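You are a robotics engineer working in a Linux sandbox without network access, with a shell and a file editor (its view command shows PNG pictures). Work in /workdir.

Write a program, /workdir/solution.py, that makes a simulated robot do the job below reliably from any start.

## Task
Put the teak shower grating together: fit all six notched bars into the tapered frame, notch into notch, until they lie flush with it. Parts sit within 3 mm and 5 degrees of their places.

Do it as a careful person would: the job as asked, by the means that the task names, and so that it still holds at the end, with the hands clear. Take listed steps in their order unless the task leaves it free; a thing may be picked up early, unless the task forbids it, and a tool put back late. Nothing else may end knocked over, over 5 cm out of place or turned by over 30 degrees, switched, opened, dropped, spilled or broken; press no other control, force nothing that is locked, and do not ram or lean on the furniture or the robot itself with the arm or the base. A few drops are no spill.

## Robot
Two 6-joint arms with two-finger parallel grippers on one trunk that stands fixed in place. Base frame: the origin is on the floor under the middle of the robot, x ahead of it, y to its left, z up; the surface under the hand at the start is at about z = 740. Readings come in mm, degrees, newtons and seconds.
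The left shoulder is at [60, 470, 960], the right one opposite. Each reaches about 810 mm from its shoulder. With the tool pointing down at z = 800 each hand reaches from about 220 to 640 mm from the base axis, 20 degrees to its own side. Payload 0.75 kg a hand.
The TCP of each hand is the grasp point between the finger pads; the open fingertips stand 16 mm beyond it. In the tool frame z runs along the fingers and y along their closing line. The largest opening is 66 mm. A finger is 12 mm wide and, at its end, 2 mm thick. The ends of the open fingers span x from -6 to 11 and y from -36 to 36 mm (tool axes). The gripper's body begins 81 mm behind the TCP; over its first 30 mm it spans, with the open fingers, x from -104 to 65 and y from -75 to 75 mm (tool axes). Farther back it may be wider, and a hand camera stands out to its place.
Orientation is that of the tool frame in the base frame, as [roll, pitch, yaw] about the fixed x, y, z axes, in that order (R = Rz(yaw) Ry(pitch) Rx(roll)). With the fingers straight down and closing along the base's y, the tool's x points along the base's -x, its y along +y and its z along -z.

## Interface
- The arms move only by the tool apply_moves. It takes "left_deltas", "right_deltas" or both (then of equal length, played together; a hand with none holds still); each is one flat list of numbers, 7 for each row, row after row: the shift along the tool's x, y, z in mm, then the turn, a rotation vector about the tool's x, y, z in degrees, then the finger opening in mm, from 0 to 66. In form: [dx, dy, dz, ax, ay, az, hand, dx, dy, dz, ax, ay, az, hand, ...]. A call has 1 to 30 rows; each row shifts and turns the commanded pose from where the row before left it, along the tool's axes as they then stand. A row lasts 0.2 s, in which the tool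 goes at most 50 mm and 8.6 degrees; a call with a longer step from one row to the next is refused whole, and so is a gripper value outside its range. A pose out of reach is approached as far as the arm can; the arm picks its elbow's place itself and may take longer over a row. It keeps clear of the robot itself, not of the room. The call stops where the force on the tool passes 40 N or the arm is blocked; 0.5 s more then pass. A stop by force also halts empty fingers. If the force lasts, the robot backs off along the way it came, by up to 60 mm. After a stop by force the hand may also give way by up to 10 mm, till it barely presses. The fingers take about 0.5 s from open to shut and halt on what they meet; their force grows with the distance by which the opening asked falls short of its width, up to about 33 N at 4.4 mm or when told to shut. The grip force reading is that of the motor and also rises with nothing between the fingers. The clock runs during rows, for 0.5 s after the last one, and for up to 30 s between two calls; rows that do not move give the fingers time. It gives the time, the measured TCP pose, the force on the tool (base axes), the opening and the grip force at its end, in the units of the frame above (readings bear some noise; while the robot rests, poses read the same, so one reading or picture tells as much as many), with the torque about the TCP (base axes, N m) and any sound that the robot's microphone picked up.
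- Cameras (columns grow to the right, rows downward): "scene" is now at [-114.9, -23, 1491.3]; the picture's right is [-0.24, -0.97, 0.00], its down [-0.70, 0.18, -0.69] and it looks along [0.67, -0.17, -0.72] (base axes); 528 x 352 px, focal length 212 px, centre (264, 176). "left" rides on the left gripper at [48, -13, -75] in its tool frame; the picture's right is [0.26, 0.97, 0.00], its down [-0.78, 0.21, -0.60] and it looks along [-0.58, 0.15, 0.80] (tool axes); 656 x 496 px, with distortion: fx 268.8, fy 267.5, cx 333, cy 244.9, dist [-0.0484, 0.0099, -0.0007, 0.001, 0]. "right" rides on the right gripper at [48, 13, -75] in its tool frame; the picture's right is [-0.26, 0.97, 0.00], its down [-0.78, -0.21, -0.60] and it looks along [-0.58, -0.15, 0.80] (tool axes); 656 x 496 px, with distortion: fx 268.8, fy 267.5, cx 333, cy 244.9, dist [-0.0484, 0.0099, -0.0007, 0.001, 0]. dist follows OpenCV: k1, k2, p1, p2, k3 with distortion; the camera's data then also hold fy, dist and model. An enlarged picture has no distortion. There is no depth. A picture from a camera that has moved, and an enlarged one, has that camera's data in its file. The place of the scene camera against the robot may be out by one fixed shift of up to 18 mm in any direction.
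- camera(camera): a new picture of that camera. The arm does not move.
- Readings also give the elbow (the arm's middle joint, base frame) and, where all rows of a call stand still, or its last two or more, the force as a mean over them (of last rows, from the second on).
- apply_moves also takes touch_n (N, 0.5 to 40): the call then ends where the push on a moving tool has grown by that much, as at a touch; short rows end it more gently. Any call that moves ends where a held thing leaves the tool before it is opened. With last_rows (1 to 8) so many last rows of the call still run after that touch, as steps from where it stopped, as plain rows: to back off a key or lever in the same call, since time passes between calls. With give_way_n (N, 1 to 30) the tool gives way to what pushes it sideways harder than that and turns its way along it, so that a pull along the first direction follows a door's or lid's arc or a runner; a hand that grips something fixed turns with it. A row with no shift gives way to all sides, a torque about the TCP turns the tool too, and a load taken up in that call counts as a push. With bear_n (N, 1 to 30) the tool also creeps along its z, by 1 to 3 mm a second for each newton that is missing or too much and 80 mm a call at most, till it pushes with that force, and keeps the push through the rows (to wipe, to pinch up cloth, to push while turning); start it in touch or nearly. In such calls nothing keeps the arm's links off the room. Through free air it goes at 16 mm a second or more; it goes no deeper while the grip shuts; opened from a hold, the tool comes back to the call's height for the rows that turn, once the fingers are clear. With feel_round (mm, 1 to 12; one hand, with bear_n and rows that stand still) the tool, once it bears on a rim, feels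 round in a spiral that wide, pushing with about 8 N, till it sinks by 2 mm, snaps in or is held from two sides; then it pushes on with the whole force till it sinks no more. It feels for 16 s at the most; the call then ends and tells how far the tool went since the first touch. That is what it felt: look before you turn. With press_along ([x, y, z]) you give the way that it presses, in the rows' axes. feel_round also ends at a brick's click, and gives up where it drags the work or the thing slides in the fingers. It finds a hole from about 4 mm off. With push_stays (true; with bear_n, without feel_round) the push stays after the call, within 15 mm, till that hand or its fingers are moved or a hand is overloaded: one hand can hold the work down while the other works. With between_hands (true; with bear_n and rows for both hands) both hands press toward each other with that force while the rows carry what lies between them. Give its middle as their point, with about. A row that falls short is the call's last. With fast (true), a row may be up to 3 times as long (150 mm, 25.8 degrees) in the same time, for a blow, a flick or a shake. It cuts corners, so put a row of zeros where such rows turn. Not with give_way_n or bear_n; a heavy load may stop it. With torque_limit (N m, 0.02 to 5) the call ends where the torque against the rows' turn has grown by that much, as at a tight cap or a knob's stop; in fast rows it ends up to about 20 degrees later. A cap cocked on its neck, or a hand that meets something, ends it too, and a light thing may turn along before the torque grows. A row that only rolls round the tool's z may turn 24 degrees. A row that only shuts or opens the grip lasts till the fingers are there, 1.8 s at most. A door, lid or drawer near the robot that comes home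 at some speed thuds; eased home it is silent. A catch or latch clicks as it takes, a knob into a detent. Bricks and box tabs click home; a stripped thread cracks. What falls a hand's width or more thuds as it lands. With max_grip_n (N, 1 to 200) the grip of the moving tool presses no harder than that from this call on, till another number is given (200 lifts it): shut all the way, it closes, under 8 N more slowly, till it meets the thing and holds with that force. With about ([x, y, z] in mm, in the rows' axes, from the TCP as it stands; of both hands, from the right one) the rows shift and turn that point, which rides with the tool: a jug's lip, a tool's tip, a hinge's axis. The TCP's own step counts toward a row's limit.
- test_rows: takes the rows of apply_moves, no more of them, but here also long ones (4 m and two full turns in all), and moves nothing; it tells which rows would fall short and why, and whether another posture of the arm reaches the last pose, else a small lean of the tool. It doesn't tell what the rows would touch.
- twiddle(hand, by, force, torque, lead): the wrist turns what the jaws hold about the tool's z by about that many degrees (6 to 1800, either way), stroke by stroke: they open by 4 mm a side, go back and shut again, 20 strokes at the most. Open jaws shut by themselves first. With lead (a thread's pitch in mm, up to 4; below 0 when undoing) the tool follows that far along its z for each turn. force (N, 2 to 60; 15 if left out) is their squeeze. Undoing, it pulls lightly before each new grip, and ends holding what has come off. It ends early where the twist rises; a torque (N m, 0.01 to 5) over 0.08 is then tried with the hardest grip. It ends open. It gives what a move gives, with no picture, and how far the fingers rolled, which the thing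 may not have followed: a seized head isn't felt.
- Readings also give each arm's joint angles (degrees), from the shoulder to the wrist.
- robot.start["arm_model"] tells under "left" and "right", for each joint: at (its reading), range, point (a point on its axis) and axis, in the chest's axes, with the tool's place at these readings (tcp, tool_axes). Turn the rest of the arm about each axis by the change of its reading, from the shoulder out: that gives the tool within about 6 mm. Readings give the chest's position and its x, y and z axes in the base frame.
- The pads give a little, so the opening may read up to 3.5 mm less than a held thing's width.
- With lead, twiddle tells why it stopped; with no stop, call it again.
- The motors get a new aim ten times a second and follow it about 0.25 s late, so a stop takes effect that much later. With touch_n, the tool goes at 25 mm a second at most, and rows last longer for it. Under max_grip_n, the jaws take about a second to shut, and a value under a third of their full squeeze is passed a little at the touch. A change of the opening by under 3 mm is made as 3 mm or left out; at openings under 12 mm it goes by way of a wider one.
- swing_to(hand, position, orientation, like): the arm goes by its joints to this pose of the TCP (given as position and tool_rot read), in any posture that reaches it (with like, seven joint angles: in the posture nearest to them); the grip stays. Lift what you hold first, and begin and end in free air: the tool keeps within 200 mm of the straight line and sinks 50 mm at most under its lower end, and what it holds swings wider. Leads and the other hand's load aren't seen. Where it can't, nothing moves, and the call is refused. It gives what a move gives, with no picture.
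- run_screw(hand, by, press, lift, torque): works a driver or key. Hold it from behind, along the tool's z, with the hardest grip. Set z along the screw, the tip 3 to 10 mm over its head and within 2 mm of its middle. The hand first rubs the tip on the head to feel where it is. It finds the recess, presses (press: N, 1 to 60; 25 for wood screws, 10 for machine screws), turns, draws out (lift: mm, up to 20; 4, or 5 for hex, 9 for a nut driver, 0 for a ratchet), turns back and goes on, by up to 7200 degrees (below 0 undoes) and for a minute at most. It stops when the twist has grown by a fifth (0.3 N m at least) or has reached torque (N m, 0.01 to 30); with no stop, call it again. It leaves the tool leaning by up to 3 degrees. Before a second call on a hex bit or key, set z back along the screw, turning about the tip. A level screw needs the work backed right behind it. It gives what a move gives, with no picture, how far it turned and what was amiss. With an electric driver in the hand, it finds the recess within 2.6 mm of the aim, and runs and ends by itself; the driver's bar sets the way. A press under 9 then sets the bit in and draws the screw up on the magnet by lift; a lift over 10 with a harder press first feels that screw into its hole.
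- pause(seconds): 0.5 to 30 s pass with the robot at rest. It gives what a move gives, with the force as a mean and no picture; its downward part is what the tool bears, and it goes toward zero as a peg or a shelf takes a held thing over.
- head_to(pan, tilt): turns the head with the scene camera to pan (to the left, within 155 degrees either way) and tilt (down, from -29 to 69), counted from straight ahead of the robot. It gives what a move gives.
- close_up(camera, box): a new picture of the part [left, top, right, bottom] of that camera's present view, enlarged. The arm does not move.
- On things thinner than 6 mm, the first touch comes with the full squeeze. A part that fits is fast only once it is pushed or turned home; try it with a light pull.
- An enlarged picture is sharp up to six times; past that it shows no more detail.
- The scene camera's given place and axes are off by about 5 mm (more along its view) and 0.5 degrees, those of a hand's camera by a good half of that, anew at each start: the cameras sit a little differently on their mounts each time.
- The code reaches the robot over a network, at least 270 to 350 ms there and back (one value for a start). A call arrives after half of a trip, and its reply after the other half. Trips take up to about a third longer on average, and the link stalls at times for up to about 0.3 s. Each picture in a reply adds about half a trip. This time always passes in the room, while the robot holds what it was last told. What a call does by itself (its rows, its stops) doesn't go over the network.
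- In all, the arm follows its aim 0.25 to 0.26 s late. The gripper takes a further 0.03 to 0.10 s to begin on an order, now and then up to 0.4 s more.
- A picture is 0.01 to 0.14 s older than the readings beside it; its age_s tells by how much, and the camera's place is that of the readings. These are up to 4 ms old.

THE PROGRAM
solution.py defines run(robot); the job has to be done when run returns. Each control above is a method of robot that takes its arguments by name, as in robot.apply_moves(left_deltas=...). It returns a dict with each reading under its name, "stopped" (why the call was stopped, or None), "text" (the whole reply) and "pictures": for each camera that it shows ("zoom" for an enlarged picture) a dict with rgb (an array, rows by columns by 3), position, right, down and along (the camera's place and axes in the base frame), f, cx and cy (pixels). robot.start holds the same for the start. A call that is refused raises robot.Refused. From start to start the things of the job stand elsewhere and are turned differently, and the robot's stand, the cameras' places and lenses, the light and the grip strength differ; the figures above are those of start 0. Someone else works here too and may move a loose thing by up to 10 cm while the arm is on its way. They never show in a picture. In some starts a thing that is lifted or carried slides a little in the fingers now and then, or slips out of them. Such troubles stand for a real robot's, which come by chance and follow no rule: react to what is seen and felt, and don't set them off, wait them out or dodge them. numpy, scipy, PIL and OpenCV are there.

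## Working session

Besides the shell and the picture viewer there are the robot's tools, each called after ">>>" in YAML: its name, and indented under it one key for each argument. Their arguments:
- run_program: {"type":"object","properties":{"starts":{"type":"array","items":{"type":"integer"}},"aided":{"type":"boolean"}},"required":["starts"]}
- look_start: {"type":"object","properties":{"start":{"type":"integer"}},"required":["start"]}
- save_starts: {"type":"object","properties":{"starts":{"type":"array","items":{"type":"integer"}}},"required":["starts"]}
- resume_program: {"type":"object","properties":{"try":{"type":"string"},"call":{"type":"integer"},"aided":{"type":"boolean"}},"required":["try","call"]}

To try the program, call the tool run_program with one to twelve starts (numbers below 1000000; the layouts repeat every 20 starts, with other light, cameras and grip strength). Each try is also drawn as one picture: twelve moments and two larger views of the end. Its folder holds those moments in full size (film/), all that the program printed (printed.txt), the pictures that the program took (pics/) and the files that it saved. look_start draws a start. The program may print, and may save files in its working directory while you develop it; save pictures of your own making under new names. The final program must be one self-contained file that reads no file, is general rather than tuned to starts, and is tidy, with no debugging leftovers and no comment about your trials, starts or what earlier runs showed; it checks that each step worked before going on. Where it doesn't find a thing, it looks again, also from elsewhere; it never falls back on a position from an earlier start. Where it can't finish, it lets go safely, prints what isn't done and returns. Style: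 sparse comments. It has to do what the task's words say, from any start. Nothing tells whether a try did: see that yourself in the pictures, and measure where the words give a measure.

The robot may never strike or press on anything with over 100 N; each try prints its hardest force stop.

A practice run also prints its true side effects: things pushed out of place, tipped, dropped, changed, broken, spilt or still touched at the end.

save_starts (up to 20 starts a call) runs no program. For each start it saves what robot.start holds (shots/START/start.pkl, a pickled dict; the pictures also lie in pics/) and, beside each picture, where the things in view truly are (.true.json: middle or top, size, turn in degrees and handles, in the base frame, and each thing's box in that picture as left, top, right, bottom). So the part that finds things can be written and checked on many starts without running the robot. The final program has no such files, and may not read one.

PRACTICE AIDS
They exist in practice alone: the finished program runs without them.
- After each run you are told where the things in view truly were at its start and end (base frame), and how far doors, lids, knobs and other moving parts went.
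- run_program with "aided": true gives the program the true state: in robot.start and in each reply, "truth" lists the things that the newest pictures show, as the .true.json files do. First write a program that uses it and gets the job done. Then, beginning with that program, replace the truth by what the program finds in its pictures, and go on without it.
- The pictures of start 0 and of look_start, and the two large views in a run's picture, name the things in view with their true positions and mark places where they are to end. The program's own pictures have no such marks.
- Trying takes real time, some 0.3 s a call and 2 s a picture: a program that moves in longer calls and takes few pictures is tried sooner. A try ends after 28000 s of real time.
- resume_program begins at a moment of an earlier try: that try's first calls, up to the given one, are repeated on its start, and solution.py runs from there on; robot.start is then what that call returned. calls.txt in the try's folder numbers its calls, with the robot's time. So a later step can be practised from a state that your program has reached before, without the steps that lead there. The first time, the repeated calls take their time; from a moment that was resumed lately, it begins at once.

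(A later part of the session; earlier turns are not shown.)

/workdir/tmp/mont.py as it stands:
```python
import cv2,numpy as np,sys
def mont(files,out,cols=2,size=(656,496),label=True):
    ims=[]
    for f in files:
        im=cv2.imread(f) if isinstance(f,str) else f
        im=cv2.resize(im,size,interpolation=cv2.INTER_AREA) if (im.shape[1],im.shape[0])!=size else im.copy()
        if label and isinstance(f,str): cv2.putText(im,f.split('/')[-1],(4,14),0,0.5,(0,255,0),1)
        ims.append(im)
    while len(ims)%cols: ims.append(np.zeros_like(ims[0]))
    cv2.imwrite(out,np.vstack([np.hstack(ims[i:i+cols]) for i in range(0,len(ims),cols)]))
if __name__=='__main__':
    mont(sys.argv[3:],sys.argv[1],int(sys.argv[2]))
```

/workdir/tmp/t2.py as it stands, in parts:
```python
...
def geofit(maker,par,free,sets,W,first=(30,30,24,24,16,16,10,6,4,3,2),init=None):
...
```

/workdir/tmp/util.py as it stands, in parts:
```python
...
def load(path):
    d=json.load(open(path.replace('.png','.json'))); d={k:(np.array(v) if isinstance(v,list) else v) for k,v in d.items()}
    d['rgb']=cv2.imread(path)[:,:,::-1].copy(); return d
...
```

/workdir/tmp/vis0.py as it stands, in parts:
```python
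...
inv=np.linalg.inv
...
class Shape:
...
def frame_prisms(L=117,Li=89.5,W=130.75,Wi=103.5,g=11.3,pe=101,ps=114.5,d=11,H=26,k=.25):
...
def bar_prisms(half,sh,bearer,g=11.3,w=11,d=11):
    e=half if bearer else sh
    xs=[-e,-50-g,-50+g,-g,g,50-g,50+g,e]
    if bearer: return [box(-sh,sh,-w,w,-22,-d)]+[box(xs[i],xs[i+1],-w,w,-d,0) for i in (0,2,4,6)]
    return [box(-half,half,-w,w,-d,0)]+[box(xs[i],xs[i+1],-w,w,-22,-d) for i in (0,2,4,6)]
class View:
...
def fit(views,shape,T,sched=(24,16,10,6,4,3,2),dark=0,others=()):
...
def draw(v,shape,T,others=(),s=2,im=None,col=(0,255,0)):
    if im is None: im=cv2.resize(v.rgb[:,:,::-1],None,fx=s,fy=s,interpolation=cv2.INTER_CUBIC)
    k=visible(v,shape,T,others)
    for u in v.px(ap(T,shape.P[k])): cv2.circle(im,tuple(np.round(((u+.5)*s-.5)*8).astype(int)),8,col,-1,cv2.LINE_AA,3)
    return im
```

>>> run_program:
  starts: [0]
  aided: true

```text
start 0: the program ran to its end; ended at 143 s after 137 calls; force stops 0; side effects: none; picture: runs/005_start0/film.png
truly, at the start (base frame, mm): notched teak bearer middle [495.0, 85.0, 763.0], turned -90.0 degrees; notched teak bearer middle [505.0, -530.0, 763.0], turned -90.0 degrees; notched teak bearer middle [515.0, -35.0, 763.0], turned -90.0 degrees; long teak cross slat middle [505.0, -590.0, 763.0], turned 0.0 degrees; medium teak cross slat middle [505.0, 25.0, 763.0], turned 180.0 degrees; short teak cross slat middle [505.0, -470.0, 763.0], turned 180.0 degrees; teak grating frame middle [505.0, -250.0, 765.0], turned -90.0 degrees; grating work board middle [505.0, -250.0, 750.0], turned -90.0 degrees
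truly, at the end (base frame, mm): notched teak bearer middle [495.0, 85.0, 763.0], turned -90.0 degrees; notched teak bearer middle [505.0, -530.0, 763.0], turned -90.0 degrees; notched teak bearer middle [515.0, -35.0, 763.0], turned -90.0 degrees; long teak cross slat middle [505.0, -590.0, 763.0], turned 0.0 degrees; medium teak cross slat middle [505.0, 25.0, 763.0], turned 180.0 degrees; short teak cross slat middle [505.0, -470.0, 763.0], turned 180.0 degrees; teak grating frame middle [505.0, -250.0, 765.0], turned -90.0 degrees; grating work board middle [505.0, -250.0, 750.0], turned -90.0 degrees; lamp hood middle [417.0, -539.0, 533.0], turned -65.0 degrees; lamp work board middle [500.0, -250.0, 516.0], turned -90.0 degrees
3, -1.1, 0.2]
right err [-2.2 -0.9 -7.4] [-0.3  0.8  0. ] None 103.1 [] [-0.5, -0.4, -1.3]
right err [-2.  -0.9 -8. ] [-0.3  0.9  0. ] None 104.2 [] [-1.2, -0.3, -0.4]
right err [-1.8 -0.8 -7.7] [-0.3  0.8 -0.1] None 105.2 [] [-0.2, 0.3, -1.8]
right err [-1.7 -0.7 -7.5] [-0.31  0.8  -0.2 ] None 106.3 [] [0.1, -0.2, -1.2]
right err [-1.5 -0.6 -7.3] [-0.22  0.8  -0.2 ] None 107.3 [] [1.3, 0.7, -0.1]
right err [-1.5 -0.5 -7.2] [-0.22  0.79 -0.2 ] None 108.4 [] [1.4, 0.5, -0.6]
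right err [-1.5 -0.5 -7.1] [-0.23  0.79 -0.2 ] None 109.5 [] [1.3, 0.5, -1.2]
right err [-1.5 -0.5 -6.9] [-0.23  0.69 -0.2 ] None 110.6 [] [2.1, 0.2, -0.5]
right err [-1.4 -0.5 -6.8] [-0.23  0.69  0.3 ] None 111.6 [] [1.8, -0.2, -0.3]
right err [-1.3  0.1 -6.7] [-0.12  0.7   0.4 ] None 112.6 [] [1.9, 0.4, -0.8]
right err [-1.3 -0.2 -5.3] [-0.22  0.89  0.5 ] None 113.6 [] [0.8, 1.0, -0.5]
right err [-1.1 -0.1 -5.2] [-0.21  0.8   0.  ] None 114.7 [] [-0.9, 0.1, -0.3]
right err [-0.9  0.  -5.1] [-0.21  0.7   0.2 ] None 115.8 [] [-0.5, -1.1, -0.6]
right err [-0.3  0.4 -5. ] [-0.1  0.6  0.3] None 116.8 [] [1.8, 0.5, -0.7]
right err [-1.6 -0.1 -5.3] [-0.2  0.8  0.4] None 117.8 [] [-0.2, 0.1, -0.2]
right err [-0.4  0.2 -5. ] [-0.09  0.6   0.6 ] None 118.8 [] [1.5, -0.4, -0.8]
right err [-0.5  0.2 -4.9] [-0.09  0.6   0.5 ] None 119.9 [] [2.2, 1.5, -0.7]
right err [-0.3  0.3 -5.1] [-0.09  0.5   0.3 ] None 121.1 [] [2.4, 0.7, 0.1]
right err [-1.2  0.1 -5.3] [-0.08  0.6   0.4 ] None 122.1 [] [-0.3, -1.2, -0.7]
right err [-2.1 -0.2 -5.2] [-0.26  0.91 -0.1 ] None 123.2 [] [-1.0, 0.1, 0.4]
right err [-1.1  0.1 -5. ] [-0.08  0.6  -0.4 ] None 124.3 [] [1.3, 0.9, 0.4]
right err [-1.4  0.  -4.9] [-0.18  0.71 -0.1 ] None 125.4 [] [1.0, 0.7, 0.3]
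right err [-1.3  0.  -4.9] [-0.08  0.7  -0.1 ] None 126.4 [] [-0.2, -0.8, -0.8]
right err [-1.3  0.  -4.8] [-0.09  0.7  -0.5 ] None 127.5 [] [0.1, -1.3, -1.1]
right err [-1.2  0.  -4.7] [-0.09  0.7  -0.3 ] None 128.5 [] [1.7, 1.0, -0.4]
right err [-1.3  0.2 -4.6] [-0.1  0.7 -0.3] None 129.5 [] [1.0, 0.5, -0.4]
right err [ -2.8   2.5 -12.8] [0.09 1.7  0.5 ] None 132.7 [] [2.5, 0.9, -1.5]
right err [1.7 3.4 6.7] [ 0.5 -0.3  0.3] None 133.7 [] [0.3, 0.2, 0.5]
right err [ -4.6   1.7 -16.3] [-0.01  2.1   0.3 ] None 136.4 [] [0.8, 0.2, -1.9]
right err [-3.8  6.3 -8.5] [ 1.1   0.9  -0.21] None 139.6 [] [-1.4, 0.7, -0.6]
right err [2.  4.4 2.9] [ 0.8 -0.5 -0.1] None 140.6 [] [0.2, 0.5, 1.0]
right err [ -1.7   1.7 -16.5] [ 1.1   1.3  -0.11] None 142.2 [] [3.9, -0.8, -1.3]
```

```bash
cd /workdir; cat > tmp/kin.py <<'EOF'
import numpy as np
from scipy.spatial.transform import Rotation as Rot
def pose(R=np.eye(3), p=(0,0,0)):
    T=np.eye(4); T[:3,:3]=R; T[:3,3]=p; return T
def rot(v): return Rot.from_rotvec(v).as_matrix()
def readT(r,h): return pose(Rot.from_euler('xyz',r[h+'_tool_rot'],degrees=True).as_matrix(),r[h+'_position'])
J=[0,1,3,4,5,6]
class Kin:
    def __init__(s,start,h):
        m=start['arm_model'][h]; s.at=np.array(m['at'])[J]; s.pt=np.array(m['point'])[J]+start['chest position']; s.ax=np.array(m['axis'])[J]; s.ax/=np.linalg.norm(s.ax,axis=1)[:,None]
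        U,_,V=np.linalg.svd(np.array(m['tool_axes']).T); s.T0=pose(U@V,np.array(m['tcp'])+start['chest position']); s.rng=np.array(m['range'])[J]
    def fk(s,q,jac=False):
        T=np.eye(4); A=[];P=[]
        for i in range(6):
            A.append(T[:3,:3]@s.ax[i]); P.append(T[:3,:3]@s.pt[i]+T[:3,3])
            R=rot(s.ax[i]*np.radians(q[i]-s.at[i])); T=T@pose(R,s.pt[i]-R@s.pt[i])
        T=T@s.T0
        if jac: return T,np.r_[np.cross(A,T[:3,3]-np.array(P)).T,np.array(A).T]*np.pi/180
        return T
    def ik(s,G,q):
        q=np.array(q,float)
        for _ in range(30):
            T,Jm=s.fk(q,True); e=np.r_[G[:3,3]-T[:3,3],Rot.from_matrix(G[:3,:3]@T[:3,:3].T).as_rotvec()]
            d=np.linalg.solve(Jm,e); q+=d*min(1,15/abs(d).max())
            if abs(d).max()<1e-4: break
        return q
EOF
python3 - <<'EOF'
import sys; sys.path.insert(0,'tmp')
from kin import *
import pickle
np.set_printoptions(suppress=True,linewidth=200,precision=2)
st=pickle.load(open('shots/0/start.pkl','rb')); K=Kin(st,'right')
S=pickle.load(open('runs/005_start0/steps.pkl','rb'))
for p,yaw,r in S:
    q=np.array(r['right_joint angles'])[J]; G=pose(rot([0,0,np.radians(yaw)])@np.diag([-1.,1,-1]),p); qc=K.ik(G,q); qm=K.ik(readT(r,'right'),q)
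    print(p-[480,-250,850],round(yaw,1),np.array(r['right_position'])-[480,-250,850],'q',q,'e',qm-qc)
EOF
```

```text
[1.5 0.  0. ] 0 [-1.2 -0.1 -1.2] q [27.7 31.4 85.6  0.1 63.4 27.8] e [ 0.12 -0.13  0.49  0.06 -0.05  0.29]
[3. 0. 0.] 0 [1.3 1.2 1.5] q [27.7 31.4 84.9  0.1 63.7 27.8] e [ 0.22 -0.3   0.21  0.    0.09  0.42]
[4.5 0.  0. ] 0 [3.6 1.8 3.4] q [27.6 31.6 84.3  0.1 64.  27.7] e [ 0.22 -0.37 -0.07  0.05  0.3   0.3 ]
[6. 0. 0.] 0 [4.8 1.9 3. ] q [27.6 31.8 84.   0.1 64.  27.6] e [ 0.25 -0.37  0.03  0.05  0.21  0.33]
[7.5 0.  0. ] 0 [6.3 1.9 2.8] q [27.5 32.  83.6  0.1 64.2 27.6] e [ 0.27 -0.41  0.14 -0.    0.05  0.37]
[9. 0. 0.] 0 [7.6 1.9 2.4] q [27.4 32.3 83.3  0.1 64.3 27.5] e [ 0.26 -0.35  0.12  0.05  0.1   0.34]
[10.5  0.   0. ] 0 [8.8 2.1 2.8] q [27.4 32.5 82.9  0.1 64.5 27.4] e [ 0.3  -0.42  0.16  0.05  0.13  0.38]
[12.  0.  0.] 0 [10.6  2.2  2.4] q [27.3 32.8 82.4  0.1 64.7 27.3] e [ 0.29 -0.33  0.08  0.05  0.11  0.37]
[10.5  0.   0. ] 0 [11.2  2.1  2.7] q [27.2 32.9 82.2  0.1 64.8 27.3] e [ 0.17 -0.03 -0.52  0.05  0.41  0.35]
[9. 0. 0.] 0 [10.8  1.9  2.3] q [27.2 32.9 82.3  0.1 64.8 27.3] e [ 0.09  0.16 -0.77  0.05  0.48  0.27]
[7.5 0.  0. ] 0 [ 8.7  0.7 -0.1] q [27.2 32.9 82.8  0.1 64.7 27.3] e [-0.01  0.45 -0.78  0.05  0.64  0.16]
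[6. 0. 0.] 0 [ 7.1  0.7 -1.6] q [27.3 32.9 83.1  0.1 64.5 27.4] e [ 0.01  0.64 -0.81  0.01  0.61  0.21]
[4.5 0.  0. ] 0 [ 5.9  0.1 -3.4] q [27.3 32.9 83.5  0.1 64.3 27.4] e [-0.07  0.94 -0.94  0.01  0.68  0.02]
[3. 0. 0.] 0 [ 3.6 -0.5 -5.5] q [27.4 32.9 84.   0.1 64.1 27.5] e [-0.11  1.14 -0.85  0.07  0.7  -0.04]
[1.5 0.  0. ] 0 [ 0.4 -1.2 -9.4] q [27.5 32.9 84.8  0.1 63.7 27.5] e [-0.08  1.39 -0.45  0.03  0.41  0.  ]
[0. 0. 0.] 0 [ -0.6  -1.3 -10.6] q [27.5 32.8 85.1  0.1 63.4 27.5] e [-0.12  1.57 -0.51  0.03  0.28 -0.03]
[-1.5  0.   0. ] 0 [ -2.6  -0.8 -12.3] q [27.7 32.8 85.5  0.1 63.2 27.6] e [-0.04  1.83 -0.59  0.04  0.33  0.04]
[-3.  0.  0.] 0 [ -4.3  -0.9 -13.1] q [27.8 32.7 85.9  0.1 63.  27.7] e [-0.06  1.92 -0.57  0.09  0.31 -0.01]
[-4.5  0.   0. ] 0 [ -6.1  -0.9 -13.5] q [27.9 32.5 86.4  0.1 62.8 27.8] e [-0.04  1.91 -0.47  0.09  0.21  0.  ]
[-6.  0.  0.] 0 [ -7.2  -1.3 -13.2] q [27.9 32.2 86.8  0.1 62.6 27.9] e [-0.09  1.86 -0.44  0.04  0.14 -0.02]
[-7.5  0.   0. ] 0 [ -9.   -1.6 -13.3] q [28.  32.  87.3  0.1 62.4 28. ] e [-0.1   1.8  -0.3   0.05  0.06 -0.03]
[-9.  0.  0.] 0 [ -9.7  -0.9 -13.3] q [28.1 31.9 87.4  0.1 62.3 28.1] e [-0.08  1.98 -0.61  0.05  0.2  -0.01]
[-10.5   0.    0. ] 0 [-12.   -1.4 -13.5] q [28.1 31.6 88.1  0.1 62.1 28.2] e [-0.1   1.9  -0.41  0.1   0.16 -0.06]
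[-12.   0.   0.] 0 [-13.3  -1.9 -13.5] q [28.2 31.4 88.4  0.1 61.9 28.2] e [-0.15  1.84 -0.29  0.05  0.02 -0.09]
[-10.5   0.    0. ] 0 [-13.4  -1.9 -13.3] q [28.2 31.3 88.5  0.1 61.9 28.2] e [-0.06  1.58  0.12  0.05 -0.13  0.01]
[-9.  0.  0.] 0 [-13.4  -1.8 -13. ] q [28.2 31.3 88.5  0.1 61.9 28.2] e [ 0.04  1.33  0.48  0.05 -0.25  0.11]
[-7.5  0.   0. ] 0 [-11.5  -0.8 -10.4] q [28.2 31.2 88.   0.1 62.2 28.2] e [0.11 1.14 0.24 0.1  0.04 0.15]
[-6.  0.  0.] 0 [-9.8  0.1 -8.4] q [28.2 31.2 87.6  0.1 62.3 28.2] e [ 0.18  0.84  0.34  0.14 -0.11  0.21]
[-4.5  0.   0. ] 0 [-8.2  0.  -7.1] q [28.1 31.2 87.3  0.1 62.4 28.1] e [ 0.2   0.62  0.44  0.03 -0.17  0.29]
[-3.  0.  0.] 0 [-6.3  0.4 -5.1] q [28.  31.2 86.9  0.1 62.7 28. ] e [ 0.19  0.36  0.46  0.12 -0.2   0.23]
[-1.5  0.   0. ] 0 [-4.2  1.  -2.8] q [28.  31.2 86.4  0.1 62.8 28. ] e [ 0.22  0.16  0.32  0.11 -0.08  0.27]
[0. 0. 0.] 0 [-2.9  1.2 -1.5] q [27.9 31.2 86.1  0.1 62.9 27.9] e [ 0.25 -0.11  0.51  0.11 -0.23  0.3 ]
[0.  1.5 0. ] 0 [-1.6  2.   0.4] q [27.9 31.2 85.7  0.1 63.1 27.9] e [ 0.11 -0.27  0.39  0.1  -0.17  0.16]
[0. 3. 0.] 0 [-1.4  2.2  0.5] q [27.9 31.2 85.7  0.1 63.1 27.9] e [-0.04 -0.35  0.52  0.1  -0.21  0.01]
[0.  4.5 0. ] 0 [0.6 3.9 3.2] q [28.  31.2 85.1  0.1 63.3 28. ] e [-0.15 -0.48  0.17  0.14 -0.1  -0.11]
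[0. 6. 0.] 0 [0.2 5.1 3.3] q [28.2 31.2 85.1  0.1 63.4 28.2] e [-0.16 -0.58  0.32  0.14 -0.15 -0.12]
[0.  7.5 0. ] 0 [0.5 6.5 2.6] q [28.2 31.4 84.8  0.1 63.4 28.3] e [-0.18 -0.48  0.3   0.14 -0.22 -0.15]
[0. 9. 0.] 0 [0.2 7.7 3.3] q [28.4 31.4 84.6  0.1 63.6 28.5] e [-0.2  -0.61  0.38  0.13 -0.18 -0.06]
[ 0.  10.5  0. ] 0 [0.  9.4 3.6] q [28.6 31.5 84.4  0.1 63.7 28.6] e [-0.15 -0.57  0.25  0.09  0.05 -0.09]
[ 0. 12.  0.] 0 [-0.5 11.3  4.3] q [28.8 31.6 84.2  0.1 63.9 28.8] e [-0.09 -0.76  0.43  0.13 -0.08 -0.05]
[ 0.  10.5  0. ] 0 [-0.4 11.4  4. ] q [28.8 31.6 84.2  0.1 63.9 28.8] e [ 0.07 -0.58  0.18  0.13 -0.01  0.11]
[0. 9. 0.] 0 [-0.5 11.4  3.8] q [28.8 31.6 84.2  0.1 63.9 28.8] e [ 0.21 -0.4  -0.1   0.19  0.18  0.23]
[0.  7.5 0. ] 0 [ 0.1 10.1  3.6] q [28.7 31.7 84.2  0.1 63.9 28.7] e [ 0.23 -0.24 -0.33  0.09  0.31  0.3 ]
[0. 6. 0.] 0 [-0.2  8.9  2.7] q [28.6 31.7 84.4  0.1 63.8 28.6] e [ 0.26 -0.13 -0.34  0.14  0.29  0.3 ]
[0.  4.5 0. ] 0 [0.1 7.  2. ] q [28.4 31.7 84.5  0.1 63.8 28.4] e [ 0.22  0.02 -0.46  0.1   0.39  0.28]
[0. 3. 0.] 0 [-0.1  5.9  1. ] q [28.2 31.7 84.7  0.1 63.7 28.2] e [ 0.26  0.16 -0.5   0.15  0.38  0.29]
[0.  1.5 0. ] 0 [-0.5  4.4 -0.5] q [28.1 31.7 85.   0.1 63.6 28.1] e [ 0.3   0.31 -0.44  0.11  0.31  0.35]
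[0. 0. 0.] 0 [ 0.3  2.9 -0.9] q [27.9 31.7 85.1  0.1 63.4 27.9] e [ 0.25  0.47 -0.64  0.11  0.35  0.31]
[ 0.  -1.5  0. ] 0 [-0.6  0.6 -2.7] q [27.7 31.7 85.5  0.1 63.1 27.7] e [ 0.24  0.5  -0.31  0.06  0.12  0.31]
[ 0. -3.  0.] 0 [-0.1 -0.7 -3.2] q [27.5 31.7 85.6  0.1 63.1 27.5] e [ 0.23  0.64 -0.45  0.06  0.12  0.31]
[ 0.  -4.5  0. ] 0 [ 0.2 -2.2 -3.4] q [27.4 31.7 85.7  0.1 63.1 27.3] e [ 0.2   0.76 -0.61  0.11  0.26  0.25]
[ 0. -6.  0.] 0 [-0.6 -4.4 -5.2] q [27.2 31.7 86.   0.1 62.9 27.2] e [ 0.17  0.87 -0.43  0.11  0.18  0.21]
[ 0.  -7.5  0. ] 0 [-0.4 -5.2 -5.6] q [27.1 31.6 86.2  0.1 62.8 27.1] e [ 0.23  1.   -0.56  0.11  0.19  0.28]
[ 0. -9.  0.] 0 [-1.2 -7.6 -7.1] q [26.8 31.6 86.5  0.1 62.8 26.9] e [ 0.18  1.07 -0.37  0.11  0.14  0.23]
[  0.  -10.5   0. ] 0 [-0.6 -9.2 -7.1] q [26.7 31.6 86.6  0.2 62.7 26.7] e [ 0.14  1.16 -0.52  0.1   0.21  0.19]
[  0. -12.   0.] 0 [ -1.4 -10.3  -8.1] q [26.5 31.6 86.8  0.2 62.6 26.6] e [ 0.2   1.21 -0.39  0.15  0.12  0.23]
[  0.  -10.5   0. ] 0 [ -1.4 -10.4  -8.1] q [26.5 31.6 86.9  0.2 62.6 26.6] e [ 0.03  1.09 -0.18  0.15  0.03  0.15]
[ 0. -9.  0.] 0 [ -1.4 -10.4  -8. ] q [26.5 31.6 86.9  0.2 62.5 26.6] e [-0.13  0.97  0.02  0.15 -0.05 -0.11]
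[ 0.  -7.5  0. ] 0 [ -1.4 -10.1  -7.7] q [26.6 31.5 86.9  0.2 62.5 26.6] e [-0.26  0.84  0.17  0.15 -0.07 -0.24]
[ 0. -6.  0.] 0 [-1.7 -7.6 -7.4] q [26.8 31.5 86.7  0.2 62.6 26.9] e [-0.12  0.79  0.19  0.11 -0.14 -0.07]
[ 0.  -4.5  0. ] 0 [-1.1 -6.5 -6.1] q [27.  31.5 86.5  0.2 62.7 27. ] e [-0.2   0.6   0.25  0.11 -0.23 -0.15]
[ 0. -3.  0.] 0 [-1.4 -5.4 -5.6] q [27.1 31.5 86.4  0.2 62.7 27.1] e [-0.22  0.47  0.37  0.11 -0.22 -0.17]
[ 0.  -1.5  0. ] 0 [-0.3 -3.3 -3.5] q [27.2 31.5 86.   0.2 62.9 27.2] e [-0.22  0.36  0.11  0.11 -0.07 -0.17]
[0. 0. 0.] 0 [-0.8 -1.7 -3.2] q [27.4 31.5 85.9  0.2 62.9 27.4] e [-0.2   0.19  0.36  0.16 -0.28 -0.17]
[0. 0. 2.] 0 [-1.  -1.7 -2.4] q [27.5 31.5 85.8  0.2 63.3 27.4] e [-0.19  0.39  0.25  0.16 -0.15 -0.16]
[0. 0. 4.] 0 [-1.7 -1.5 -1.9] q [27.5 31.5 85.7  0.2 63.6 27.5] e [-0.13  0.57  0.26  0.16 -0.12 -0.1 ]
[0. 0. 6.] 0 [-1.9 -1.5 -1.4] q [27.5 31.5 85.5  0.2 63.8 27.5] e [-0.1   0.75  0.27  0.12 -0.16 -0.05]
[0. 0. 8.] 0 [-2.5 -1.6 -0.7] q [27.5 31.5 85.4  0.2 64.2 27.5] e [-0.08  0.89  0.29  0.12 -0.11 -0.04]
[ 0.  0. 10.] 0 [-2.8 -1.7 -0.3] q [27.5 31.4 85.4  0.2 64.4 27.5] e [-0.09  1.02  0.4   0.17 -0.26 -0.07]
[ 0.  0. 12.] 0 [-2.8 -1.8  0.7] q [27.6 31.4 85.3  0.2 64.6 27.5] e [-0.08  1.18  0.34  0.13 -0.22 -0.04]
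[ 0.  0. 14.] 0 [-3.1 -1.9  1.4] q [27.6 31.4 85.1  0.2 65.  27.5] e [-0.08  1.36  0.29  0.13 -0.13 -0.04]
[ 0.  0. 16.] 0 [-3.6 -2.2  1.9] q [27.6 31.4 85.1  0.2 65.3 27.5] e [-0.1   1.44  0.48  0.18 -0.31 -0.09]
[ 0.  0. 14.] 0 [-3.3 -2.1  2.5] q [27.6 31.3 85.   0.2 65.3 27.5] e [-0.09  1.22  0.31  0.13 -0.01 -0.05]
[ 0.  0. 12.] 0 [-2.4 -1.5  2.9] q [27.6 31.3 85.   0.2 65.  27.5] e [-0.07  1.07  0.06  0.13  0.17 -0.03]
[ 0.  0. 10.] 0 [-1.7 -1.1  2.9] q [27.6 31.3 85.   0.2 64.8 27.5] e [-0.07  0.91 -0.08  0.12  0.25 -0.03]
[0. 0. 8.] 0 [-1.1 -0.7  3.1] q [27.6 31.3 85.   0.2 64.5 27.5] e [-0.08  0.63 -0.06  0.16  0.15 -0.15]
[0. 0. 6.] 0 [-0.1 -0.1  2.7] q [27.6 31.3 85.   0.2 64.3 27.5] e [-0.07  0.56 -0.28  0.16  0.21 -0.14]
[0. 0. 4.] 0 [-0.8 -0.4  1.5] q [27.6 31.3 85.3  0.2 63.9 27.5] e [-0.06  0.36 -0.1   0.16  0.23 -0.13]
[0. 0. 2.] 0 [-0.5 -0.1  0.5] q [27.6 31.3 85.5  0.2 63.5 27.5] e [-0.04  0.21 -0.05  0.16  0.1  -0.11]
[0. 0. 0.] 0 [ 0.1 -0.1  0.5] q [27.6 31.3 85.5  0.2 63.2 27.5] e [-0.07 -0.01 -0.09  0.15  0.14 -0.14]
[ 0.  0. -2.] 0 [0.5 0.1 0.2] q [27.6 31.3 85.5  0.2 63.  27.5] e [-0.07 -0.22 -0.08  0.15  0.12 -0.14]
[ 0.  0. -4.] 0 [ 0.8  0.7 -0.4] q [27.6 31.3 85.7  0.2 62.7 27.5] e [-0.02 -0.39 -0.09  0.14  0.07 -0.09]
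[ 0.  0. -6.] 0 [ 0.4  0.4 -1.7] q [27.6 31.3 85.9  0.2 62.5 27.5] e [-0.05 -0.48 -0.07  0.2   0.23 -0.14]
[ 0.  0. -8.] 0 [ 0.9  0.7 -2. ] q [27.6 31.3 85.9  0.2 62.2 27.5] e [-0.05 -0.67 -0.1   0.19  0.23 -0.14]
[  0.   0. -10.] 0 [ 1.3  0.6 -4.2] q [27.6 31.6 86.   0.2 62.  27.5] e [-0.08 -0.6  -0.17  0.19  0.24 -0.17]
[  0.   0. -12.] 0 [ 1.6  1.2 -6.4] q [27.6 31.8 86.   0.2 61.6 27.5] e [-0.01 -0.55 -0.22  0.14  0.15 -0.08]
[  0.   0. -14.] 0 [ 1.8  1.  -8.7] q [27.6 32.1 86.   0.2 61.4 27.5] e [-0.03 -0.43 -0.37  0.09  0.31 -0.07]
[  0.   0. -16.] 0 [ 2.5  1.6 -9.7] q [27.6 32.2 86.   0.2 61.  27.5] e [-0.04 -0.54 -0.4   0.19  0.18 -0.13]
[  0.   0. -14.] 0 [  2.4   1.5 -10. ] q [27.6 32.2 86.1  0.2 61.  27.5] e [-0.04 -0.34 -0.25  0.19 -0.17 -0.14]
[  0.   0. -12.] 0 [  2.    1.1 -10. ] q [27.6 32.2 86.1  0.2 61.2 27.5] e [-0.07 -0.12 -0.22  0.19 -0.2  -0.16]
[  0.   0. -10.] 0 [  1.    0.6 -10.2] q [27.6 32.2 86.1  0.2 61.5 27.5] e [-0.03  0.06 -0.06  0.1  -0.27 -0.07]
[ 0.  0. -8.] 0 [ 0.   0.  -9.9] q [27.6 32.2 86.1  0.2 61.8 27.5] e [-0.06  0.2   0.05  0.15 -0.21 -0.13]
[ 0.  0. -6.] 0 [-0.8 -0.3 -9.9] q [27.6 32.2 86.   0.2 62.1 27.5] e [-0.07  0.42  0.09  0.21 -0.16 -0.16]
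[ 0.  0. -4.] 0 [-1.4 -0.6 -9.8] q [27.6 32.2 86.   0.2 62.4 27.5] e [-0.07  0.61  0.16  0.21 -0.19 -0.17]
[ 0.  0. -2.] 0 [-2.2 -0.9 -9.4] q [27.6 32.2 86.   0.2 62.7 27.5] e [-0.02  0.77  0.22  0.12 -0.15 -0.07]
[0. 0. 0.] 0 [-2.  -0.9 -8. ] q [27.6 32.2 85.7  0.2 63.  27.5] e [-0.05  0.9   0.12  0.17 -0.08 -0.13]
[0. 0. 0.] 0.4 [-1.8 -0.8 -7.7] q [27.6 32.2 85.7  0.2 63.1 27.2] e [-0.03  0.86  0.13  0.11 -0.14  0.02]
[0. 0. 0.] 0.8 [-1.7 -0.7 -7.5] q [27.6 32.2 85.6  0.2 63.1 26.9] e [-0.02  0.87  0.07  0.11 -0.09  0.13]
[0. 0. 0.] 1.2 [-1.5 -0.6 -7.3] q [27.6 32.2 85.6  0.2 63.1 26.5] e [-0.06  0.86  0.04  0.2  -0.1   0.05]
[0. 0. 0.] 1.6 [-1.5 -0.5 -7.2] q [27.6 32.1 85.6  0.2 63.1 26.1] e [-0.04  0.86  0.02  0.19 -0.07  0.07]
[0. 0. 0.] 2.0 [-1.5 -0.5 -7.1] q [27.6 32.1 85.6  0.2 63.  25.7] e [-0.04  0.85  0.01  0.19 -0.06  0.07]
[0. 0. 0.] 2.4 [-1.5 -0.5 -6.9] q [27.6 32.1 85.6  0.2 63.  25.2] e [-0.02  0.78  0.1   0.13 -0.16  0.12]
[0. 0. 0.] 2.0 [-1.4 -0.5 -6.8] q [27.6 32.1 85.6  0.2 63.  25.2] e [-0.02  0.79  0.06  0.13 -0.13 -0.39]
[0. 0. 0.] 1.6 [-1.3  0.1 -6.7] q [27.6 32.1 85.7  0.2 63.  25.5] e [-0.01  0.81 -0.01  0.24 -0.13 -0.52]
[0. 0. 0.] 1.2 [-1.3 -0.2 -5.3] q [27.6 32.1 85.4  0.2 63.5 25.8] e [-0.04  0.8  -0.28  0.24  0.38 -0.65]
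[0. 0. 0.] 0.8 [-1.1 -0.1 -5.2] q [27.6 32.  85.4  0.2 63.4 26.7] e [-0.03  0.77 -0.25  0.2   0.29 -0.12]
[0. 0. 0.] 0.4 [-0.9  0.  -5.1] q [27.6 32.  85.4  0.2 63.3 26.9] e [-0.01  0.75 -0.23  0.16  0.2  -0.28]
[0. 0. 0.] 0.0 [-0.3  0.4 -5. ] q [27.6 32.  85.4  0.2 63.2 27.2] e [-0.02  0.78 -0.31  0.21  0.11 -0.41]
[0. 0. 0.] -0.4 [-1.6 -0.1 -5.3] q [27.6 32.  85.4  0.2 63.4 27.4] e [-0.    0.7  -0.11  0.22  0.21 -0.5 ]
[0. 0. 0.] -0.8 [-0.4  0.2 -5. ] q [27.6 32.  85.4  0.2 63.2 27.7] e [-0.04  0.75 -0.26  0.21  0.09 -0.73]
[0. 0. 0.] -1.2 [-0.5  0.2 -4.9] q [27.6 32.  85.4  0.2 63.2 28.2] e [-0.03  0.72 -0.23  0.22  0.09 -0.63]
[0. 0. 0.] -1.6 [-0.3  0.3 -5.1] q [27.6 32.  85.5  0.2 63.1 28.7] e [-0.02  0.73 -0.19  0.17 -0.05 -0.4 ]
[0. 0. 0.] -2.0 [-1.2  0.1 -5.3] q [27.6 32.  85.6  0.2 63.1 29.1] e [-0.01  0.64 -0.    0.23 -0.07 -0.51]
[0. 0. 0.] -2.4 [-2.1 -0.2 -5.2] q [27.6 32.  85.5  0.2 63.5 29.9] e [ 0.02  0.69 -0.1   0.22  0.34  0.02]
[0. 0. 0.] -2.0 [-1.1  0.1 -5. ] q [27.6 31.9 85.5  0.2 63.2 29.9] e [-0.02  0.63 -0.04  0.24 -0.02  0.27]
[0. 0. 0.] -1.6 [-1.4  0.  -4.9] q [27.6 31.9 85.5  0.2 63.3 29.2] e [ 0.01  0.65 -0.1   0.19  0.16  0.02]
[0. 0. 0.] -1.2 [-1.3  0.  -4.9] q [27.6 31.9 85.6  0.3 63.2 28.8] e [-0.03  0.64 -0.08  0.28  0.1  -0.06]
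[0. 0. 0.] -0.8 [-1.3  0.  -4.8] q [27.6 31.9 85.5  0.3 63.2 28.8] e [-0.03  0.63 -0.08  0.28  0.12  0.34]
[0. 0. 0.] -0.4 [-1.2  0.  -4.7] q [27.6 31.9 85.5  0.2 63.3 28.2] e [-0.04  0.64 -0.12  0.27  0.15  0.14]
[0. 0. 0.] 0.0 [-1.3  0.2 -4.6] q [27.6 31.9 85.5  0.3 63.3 27.8] e [-0.01  0.63 -0.13  0.27  0.16  0.17]
```

```bash
cd /workdir; ls runs/005_start0/pics/*.png; python3 tmp/mont.py tmp/a.png 3 $(ls runs/005_start0/pics/*.png | grep -v 000_)
```

```text
runs/005_start0/pics/000_left.png
runs/005_start0/pics/000_right.png
runs/005_start0/pics/000_scene.png
runs/005_start0/pics/003_right.png
runs/005_start0/pics/004_zoom.png
runs/005_start0/pics/005_zoom.png
runs/005_start0/pics/153_right.png
runs/005_start0/pics/154_zoom.png
runs/005_start0/pics/155_zoom.png
runs/005_start0/pics/160_right.png
runs/005_start0/pics/162_right.png
```

View /workdir/tmp/a.png

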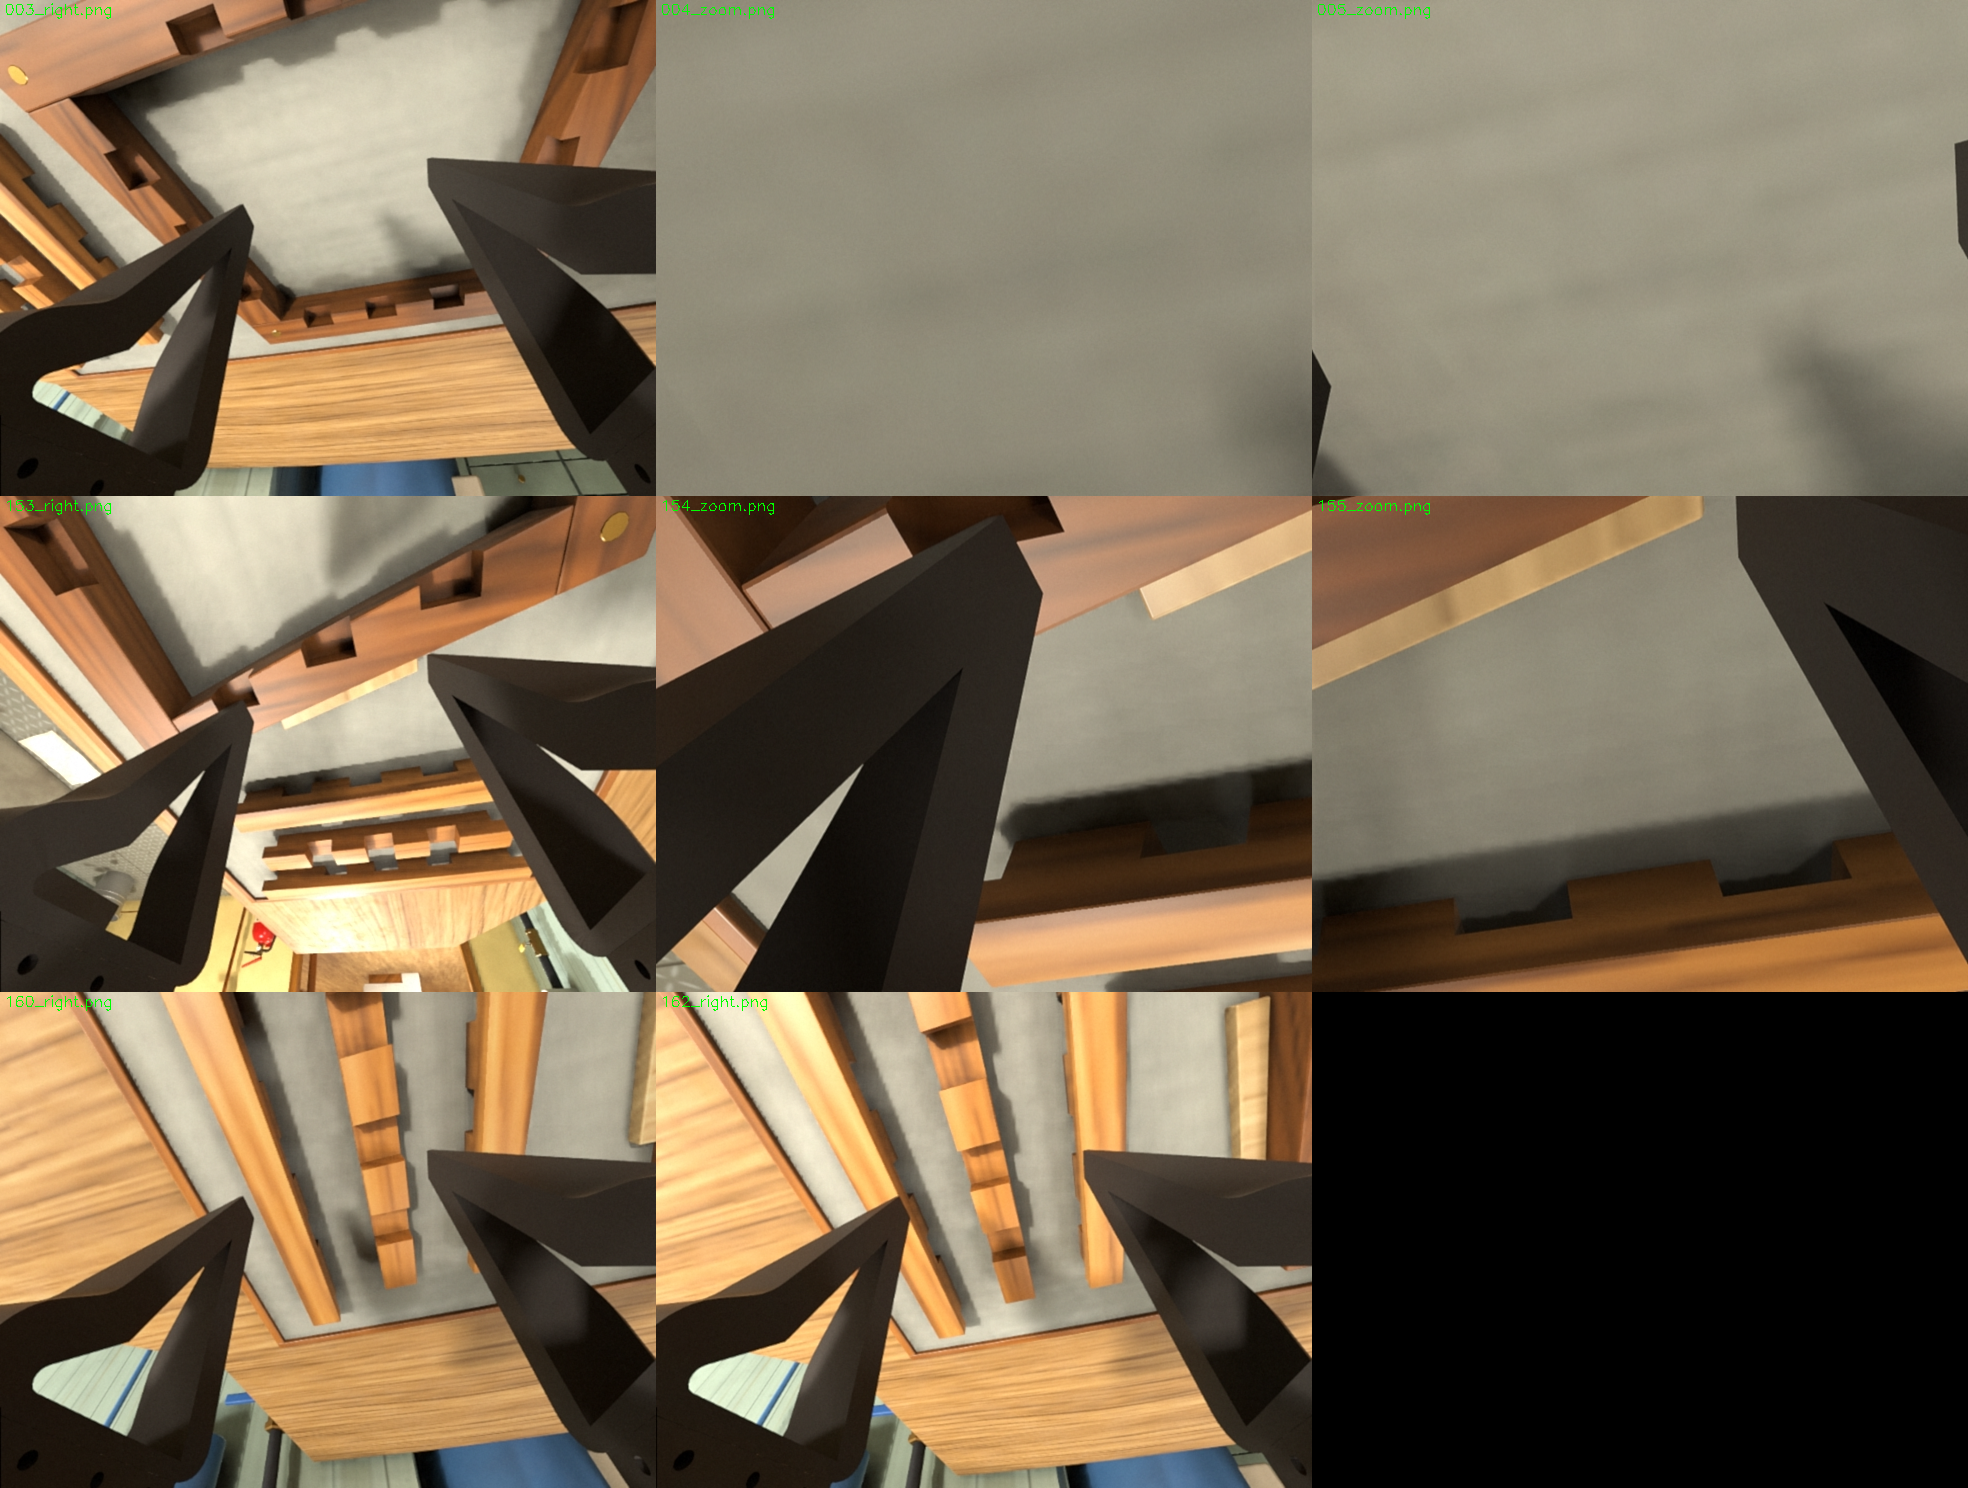

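```bash
cd /workdir; cat > tmp/t3.py <<'EOF'
import sys; sys.path.insert(0,'tmp')
import vis0
from vis0 import *
from util import load, rect
from t2 import geofit
from mont import mont
vis0.OFF=.5
F=Shape(frame_prisms(L=116.5,Li=89.06,W=129.8,Wi=102.42,g=11.21,pe=100.9,ps=114.27,d=11.4,H=25.3))
W=pose(p=[505,-250,778])
out=[]
def go(d,names,corr,bar,par,free,zs):
    vs=[View(load(d+n+'.png')) for n in names]
    C=pose(rot(np.radians(corr[3:]))@vs[0].T[:3,:3],vs[0].T[:3,3]+corr[:3])
    T,_=fit(vs[:1],F,inv(C)@W,(10,6,4,3,2),dark=70); C=W@inv(T)
    Ts=geofit(bar_prisms,par,free,[vs],None,(4,3,2),[inv(C)@pose(p=bar)])
    print((C@Ts[0])[:3,3])
    S=Shape(bar_prisms(**par))
    for z in zs: out.append(draw(vs[z],S,Ts[0]))
d='runs/004_start0/pics/'
go(d,['017_right','020_zoom','021_zoom'],np.array([1.2,-7.8,-3.2,-.56,1.92,.75]),[505,-470,774],dict(half=101.5,sh=87,bearer=0,g=11.3,w=11,d=11),['half','sh','g','w','d'],[1,2])
go(d,['017_right','020_zoom','021_zoom'],np.array([1.2,-7.8,-3.2,-.56,1.92,.75]),[505,-530,774],dict(half=100.5,sh=88,bearer=1,g=11.3,w=11,d=11),['half','sh','g','w','d'],[1,2])
d='runs/005_start0/pics/'
go(d,['153_right','154_zoom','155_zoom'],np.array([1.2,-7.8,-3.2,-.56,1.92,.75]),[505,-470,774],dict(half=101.5,sh=87,bearer=0,g=11.3,w=11,d=11),['half','sh','g','w','d'],[1,2])
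mont(out,'tmp/a.png',2,(984,744))
d='runs/004_start0/pics/'
vs=[View(load(d+n+'.png')) for n in ['062_zoom','063_zoom','064_zoom']]
T,_=fit(vs[:1],F,inv(vs[0].T)@W); C=W@inv(T); print(C[:3,3]-vs[0].T[:3,3])
out=[]
for bar,par in [([505,-470,774],dict(half=101.5,sh=87,bearer=0)),([505,-530,774],dict(half=100.5,sh=88,bearer=1)),([505,-590,774],dict(half=126.5,sh=112,bearer=0))]:
    par.update(g=11.3,w=11,d=11)
    Ts=geofit(bar_prisms,par,['half','sh','g','w','d'],[[vs[2]]],None,(4,3,2),[inv(C)@pose(p=bar)]); print((C@Ts[0])[:3,3])
EOF
python3 tmp/t3.py
```

```text
{'half': 100.69, 'sh': -22.25, 'g': 12.49, 'w': 10.71, 'd': 11.48} 0.11734078677612864
{'half': 100.78, 'sh': -4.69, 'g': 14.0, 'w': 10.74, 'd': 11.37} 0.1025755838977675
{'half': 100.72, 'sh': 623.77, 'g': 13.99, 'w': 10.72, 'd': 11.41} 0.10342565835904101
[ 502.69524456 -472.44718937  771.04081808]
{'half': 100.22, 'sh': 88.77, 'g': 11.26, 'w': 10.46, 'd': 11.42} 0.12262642507996549
{'half': 100.22, 'sh': 88.83, 'g': 11.25, 'w': 10.45, 'd': 11.42} 0.11783348298091317
{'half': 100.22, 'sh': 88.81, 'g': 11.25, 'w': 10.45, 'd': 11.42} 0.1155270146120794
[ 504.88097642 -529.55934332  773.40111242]
{'half': 9.86, 'sh': 87.0, 'g': 167.15, 'w': 10.84, 'd': 21.77} 0.25528165049375673
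{'half': 3.19, 'sh': 66.03, 'g': 136.24, 'w': 11.1, 'd': 21.89} 0.07970327809601052
{'half': 0.38, 'sh': 111.55, 'g': 151.09, 'w': 100.1, 'd': 21.87} 0.05404355406735206
[ 503.99002123 -479.77000316  764.72175587]
[ 4.65105559 -3.40932382 -3.78660453]
{'half': 101.44, 'sh': 92.53, 'g': 11.74, 'w': 11.11, 'd': 11.46} 0.08838112591568044
{'half': 101.78, 'sh': 92.49, 'g': 11.52, 'w': 11.24, 'd': 11.51} 0.09397461866221482
{'half': 101.72, 'sh': 92.38, 'g': 11.57, 'w': 11.24, 'd': 11.53} 0.0953422922179418
[ 527.1441814  -485.77861714  747.60978453]
{'half': 100.32, 'sh': 88.4, 'g': 11.2, 'w': 10.71, 'd': 11.5} 0.12216684379284928
{'half': 100.25, 'sh': 88.3, 'g': 11.2, 'w': 10.68, 'd': 11.5} 0.10941892985534182
{'half': 100.26, 'sh': 88.31, 'g': 11.2, 'w': 10.68, 'd': 11.5} 0.11144461596563059
[ 505.37093121 -529.26415713  773.94237751]
{'half': 127.32, 'sh': 112.24, 'g': 11.81, 'w': 10.93, 'd': 11.39} 0.08456017628069376
{'half': 127.3, 'sh': 112.28, 'g': 11.83, 'w': 10.92, 'd': 11.41} 0.08215338577778483
{'half': 127.2, 'sh': 112.18, 'g': 11.86, 'w': 10.9, 'd': 11.41} 0.07771534964837187
[ 520.46958992 -603.52387013  755.58196406]
```

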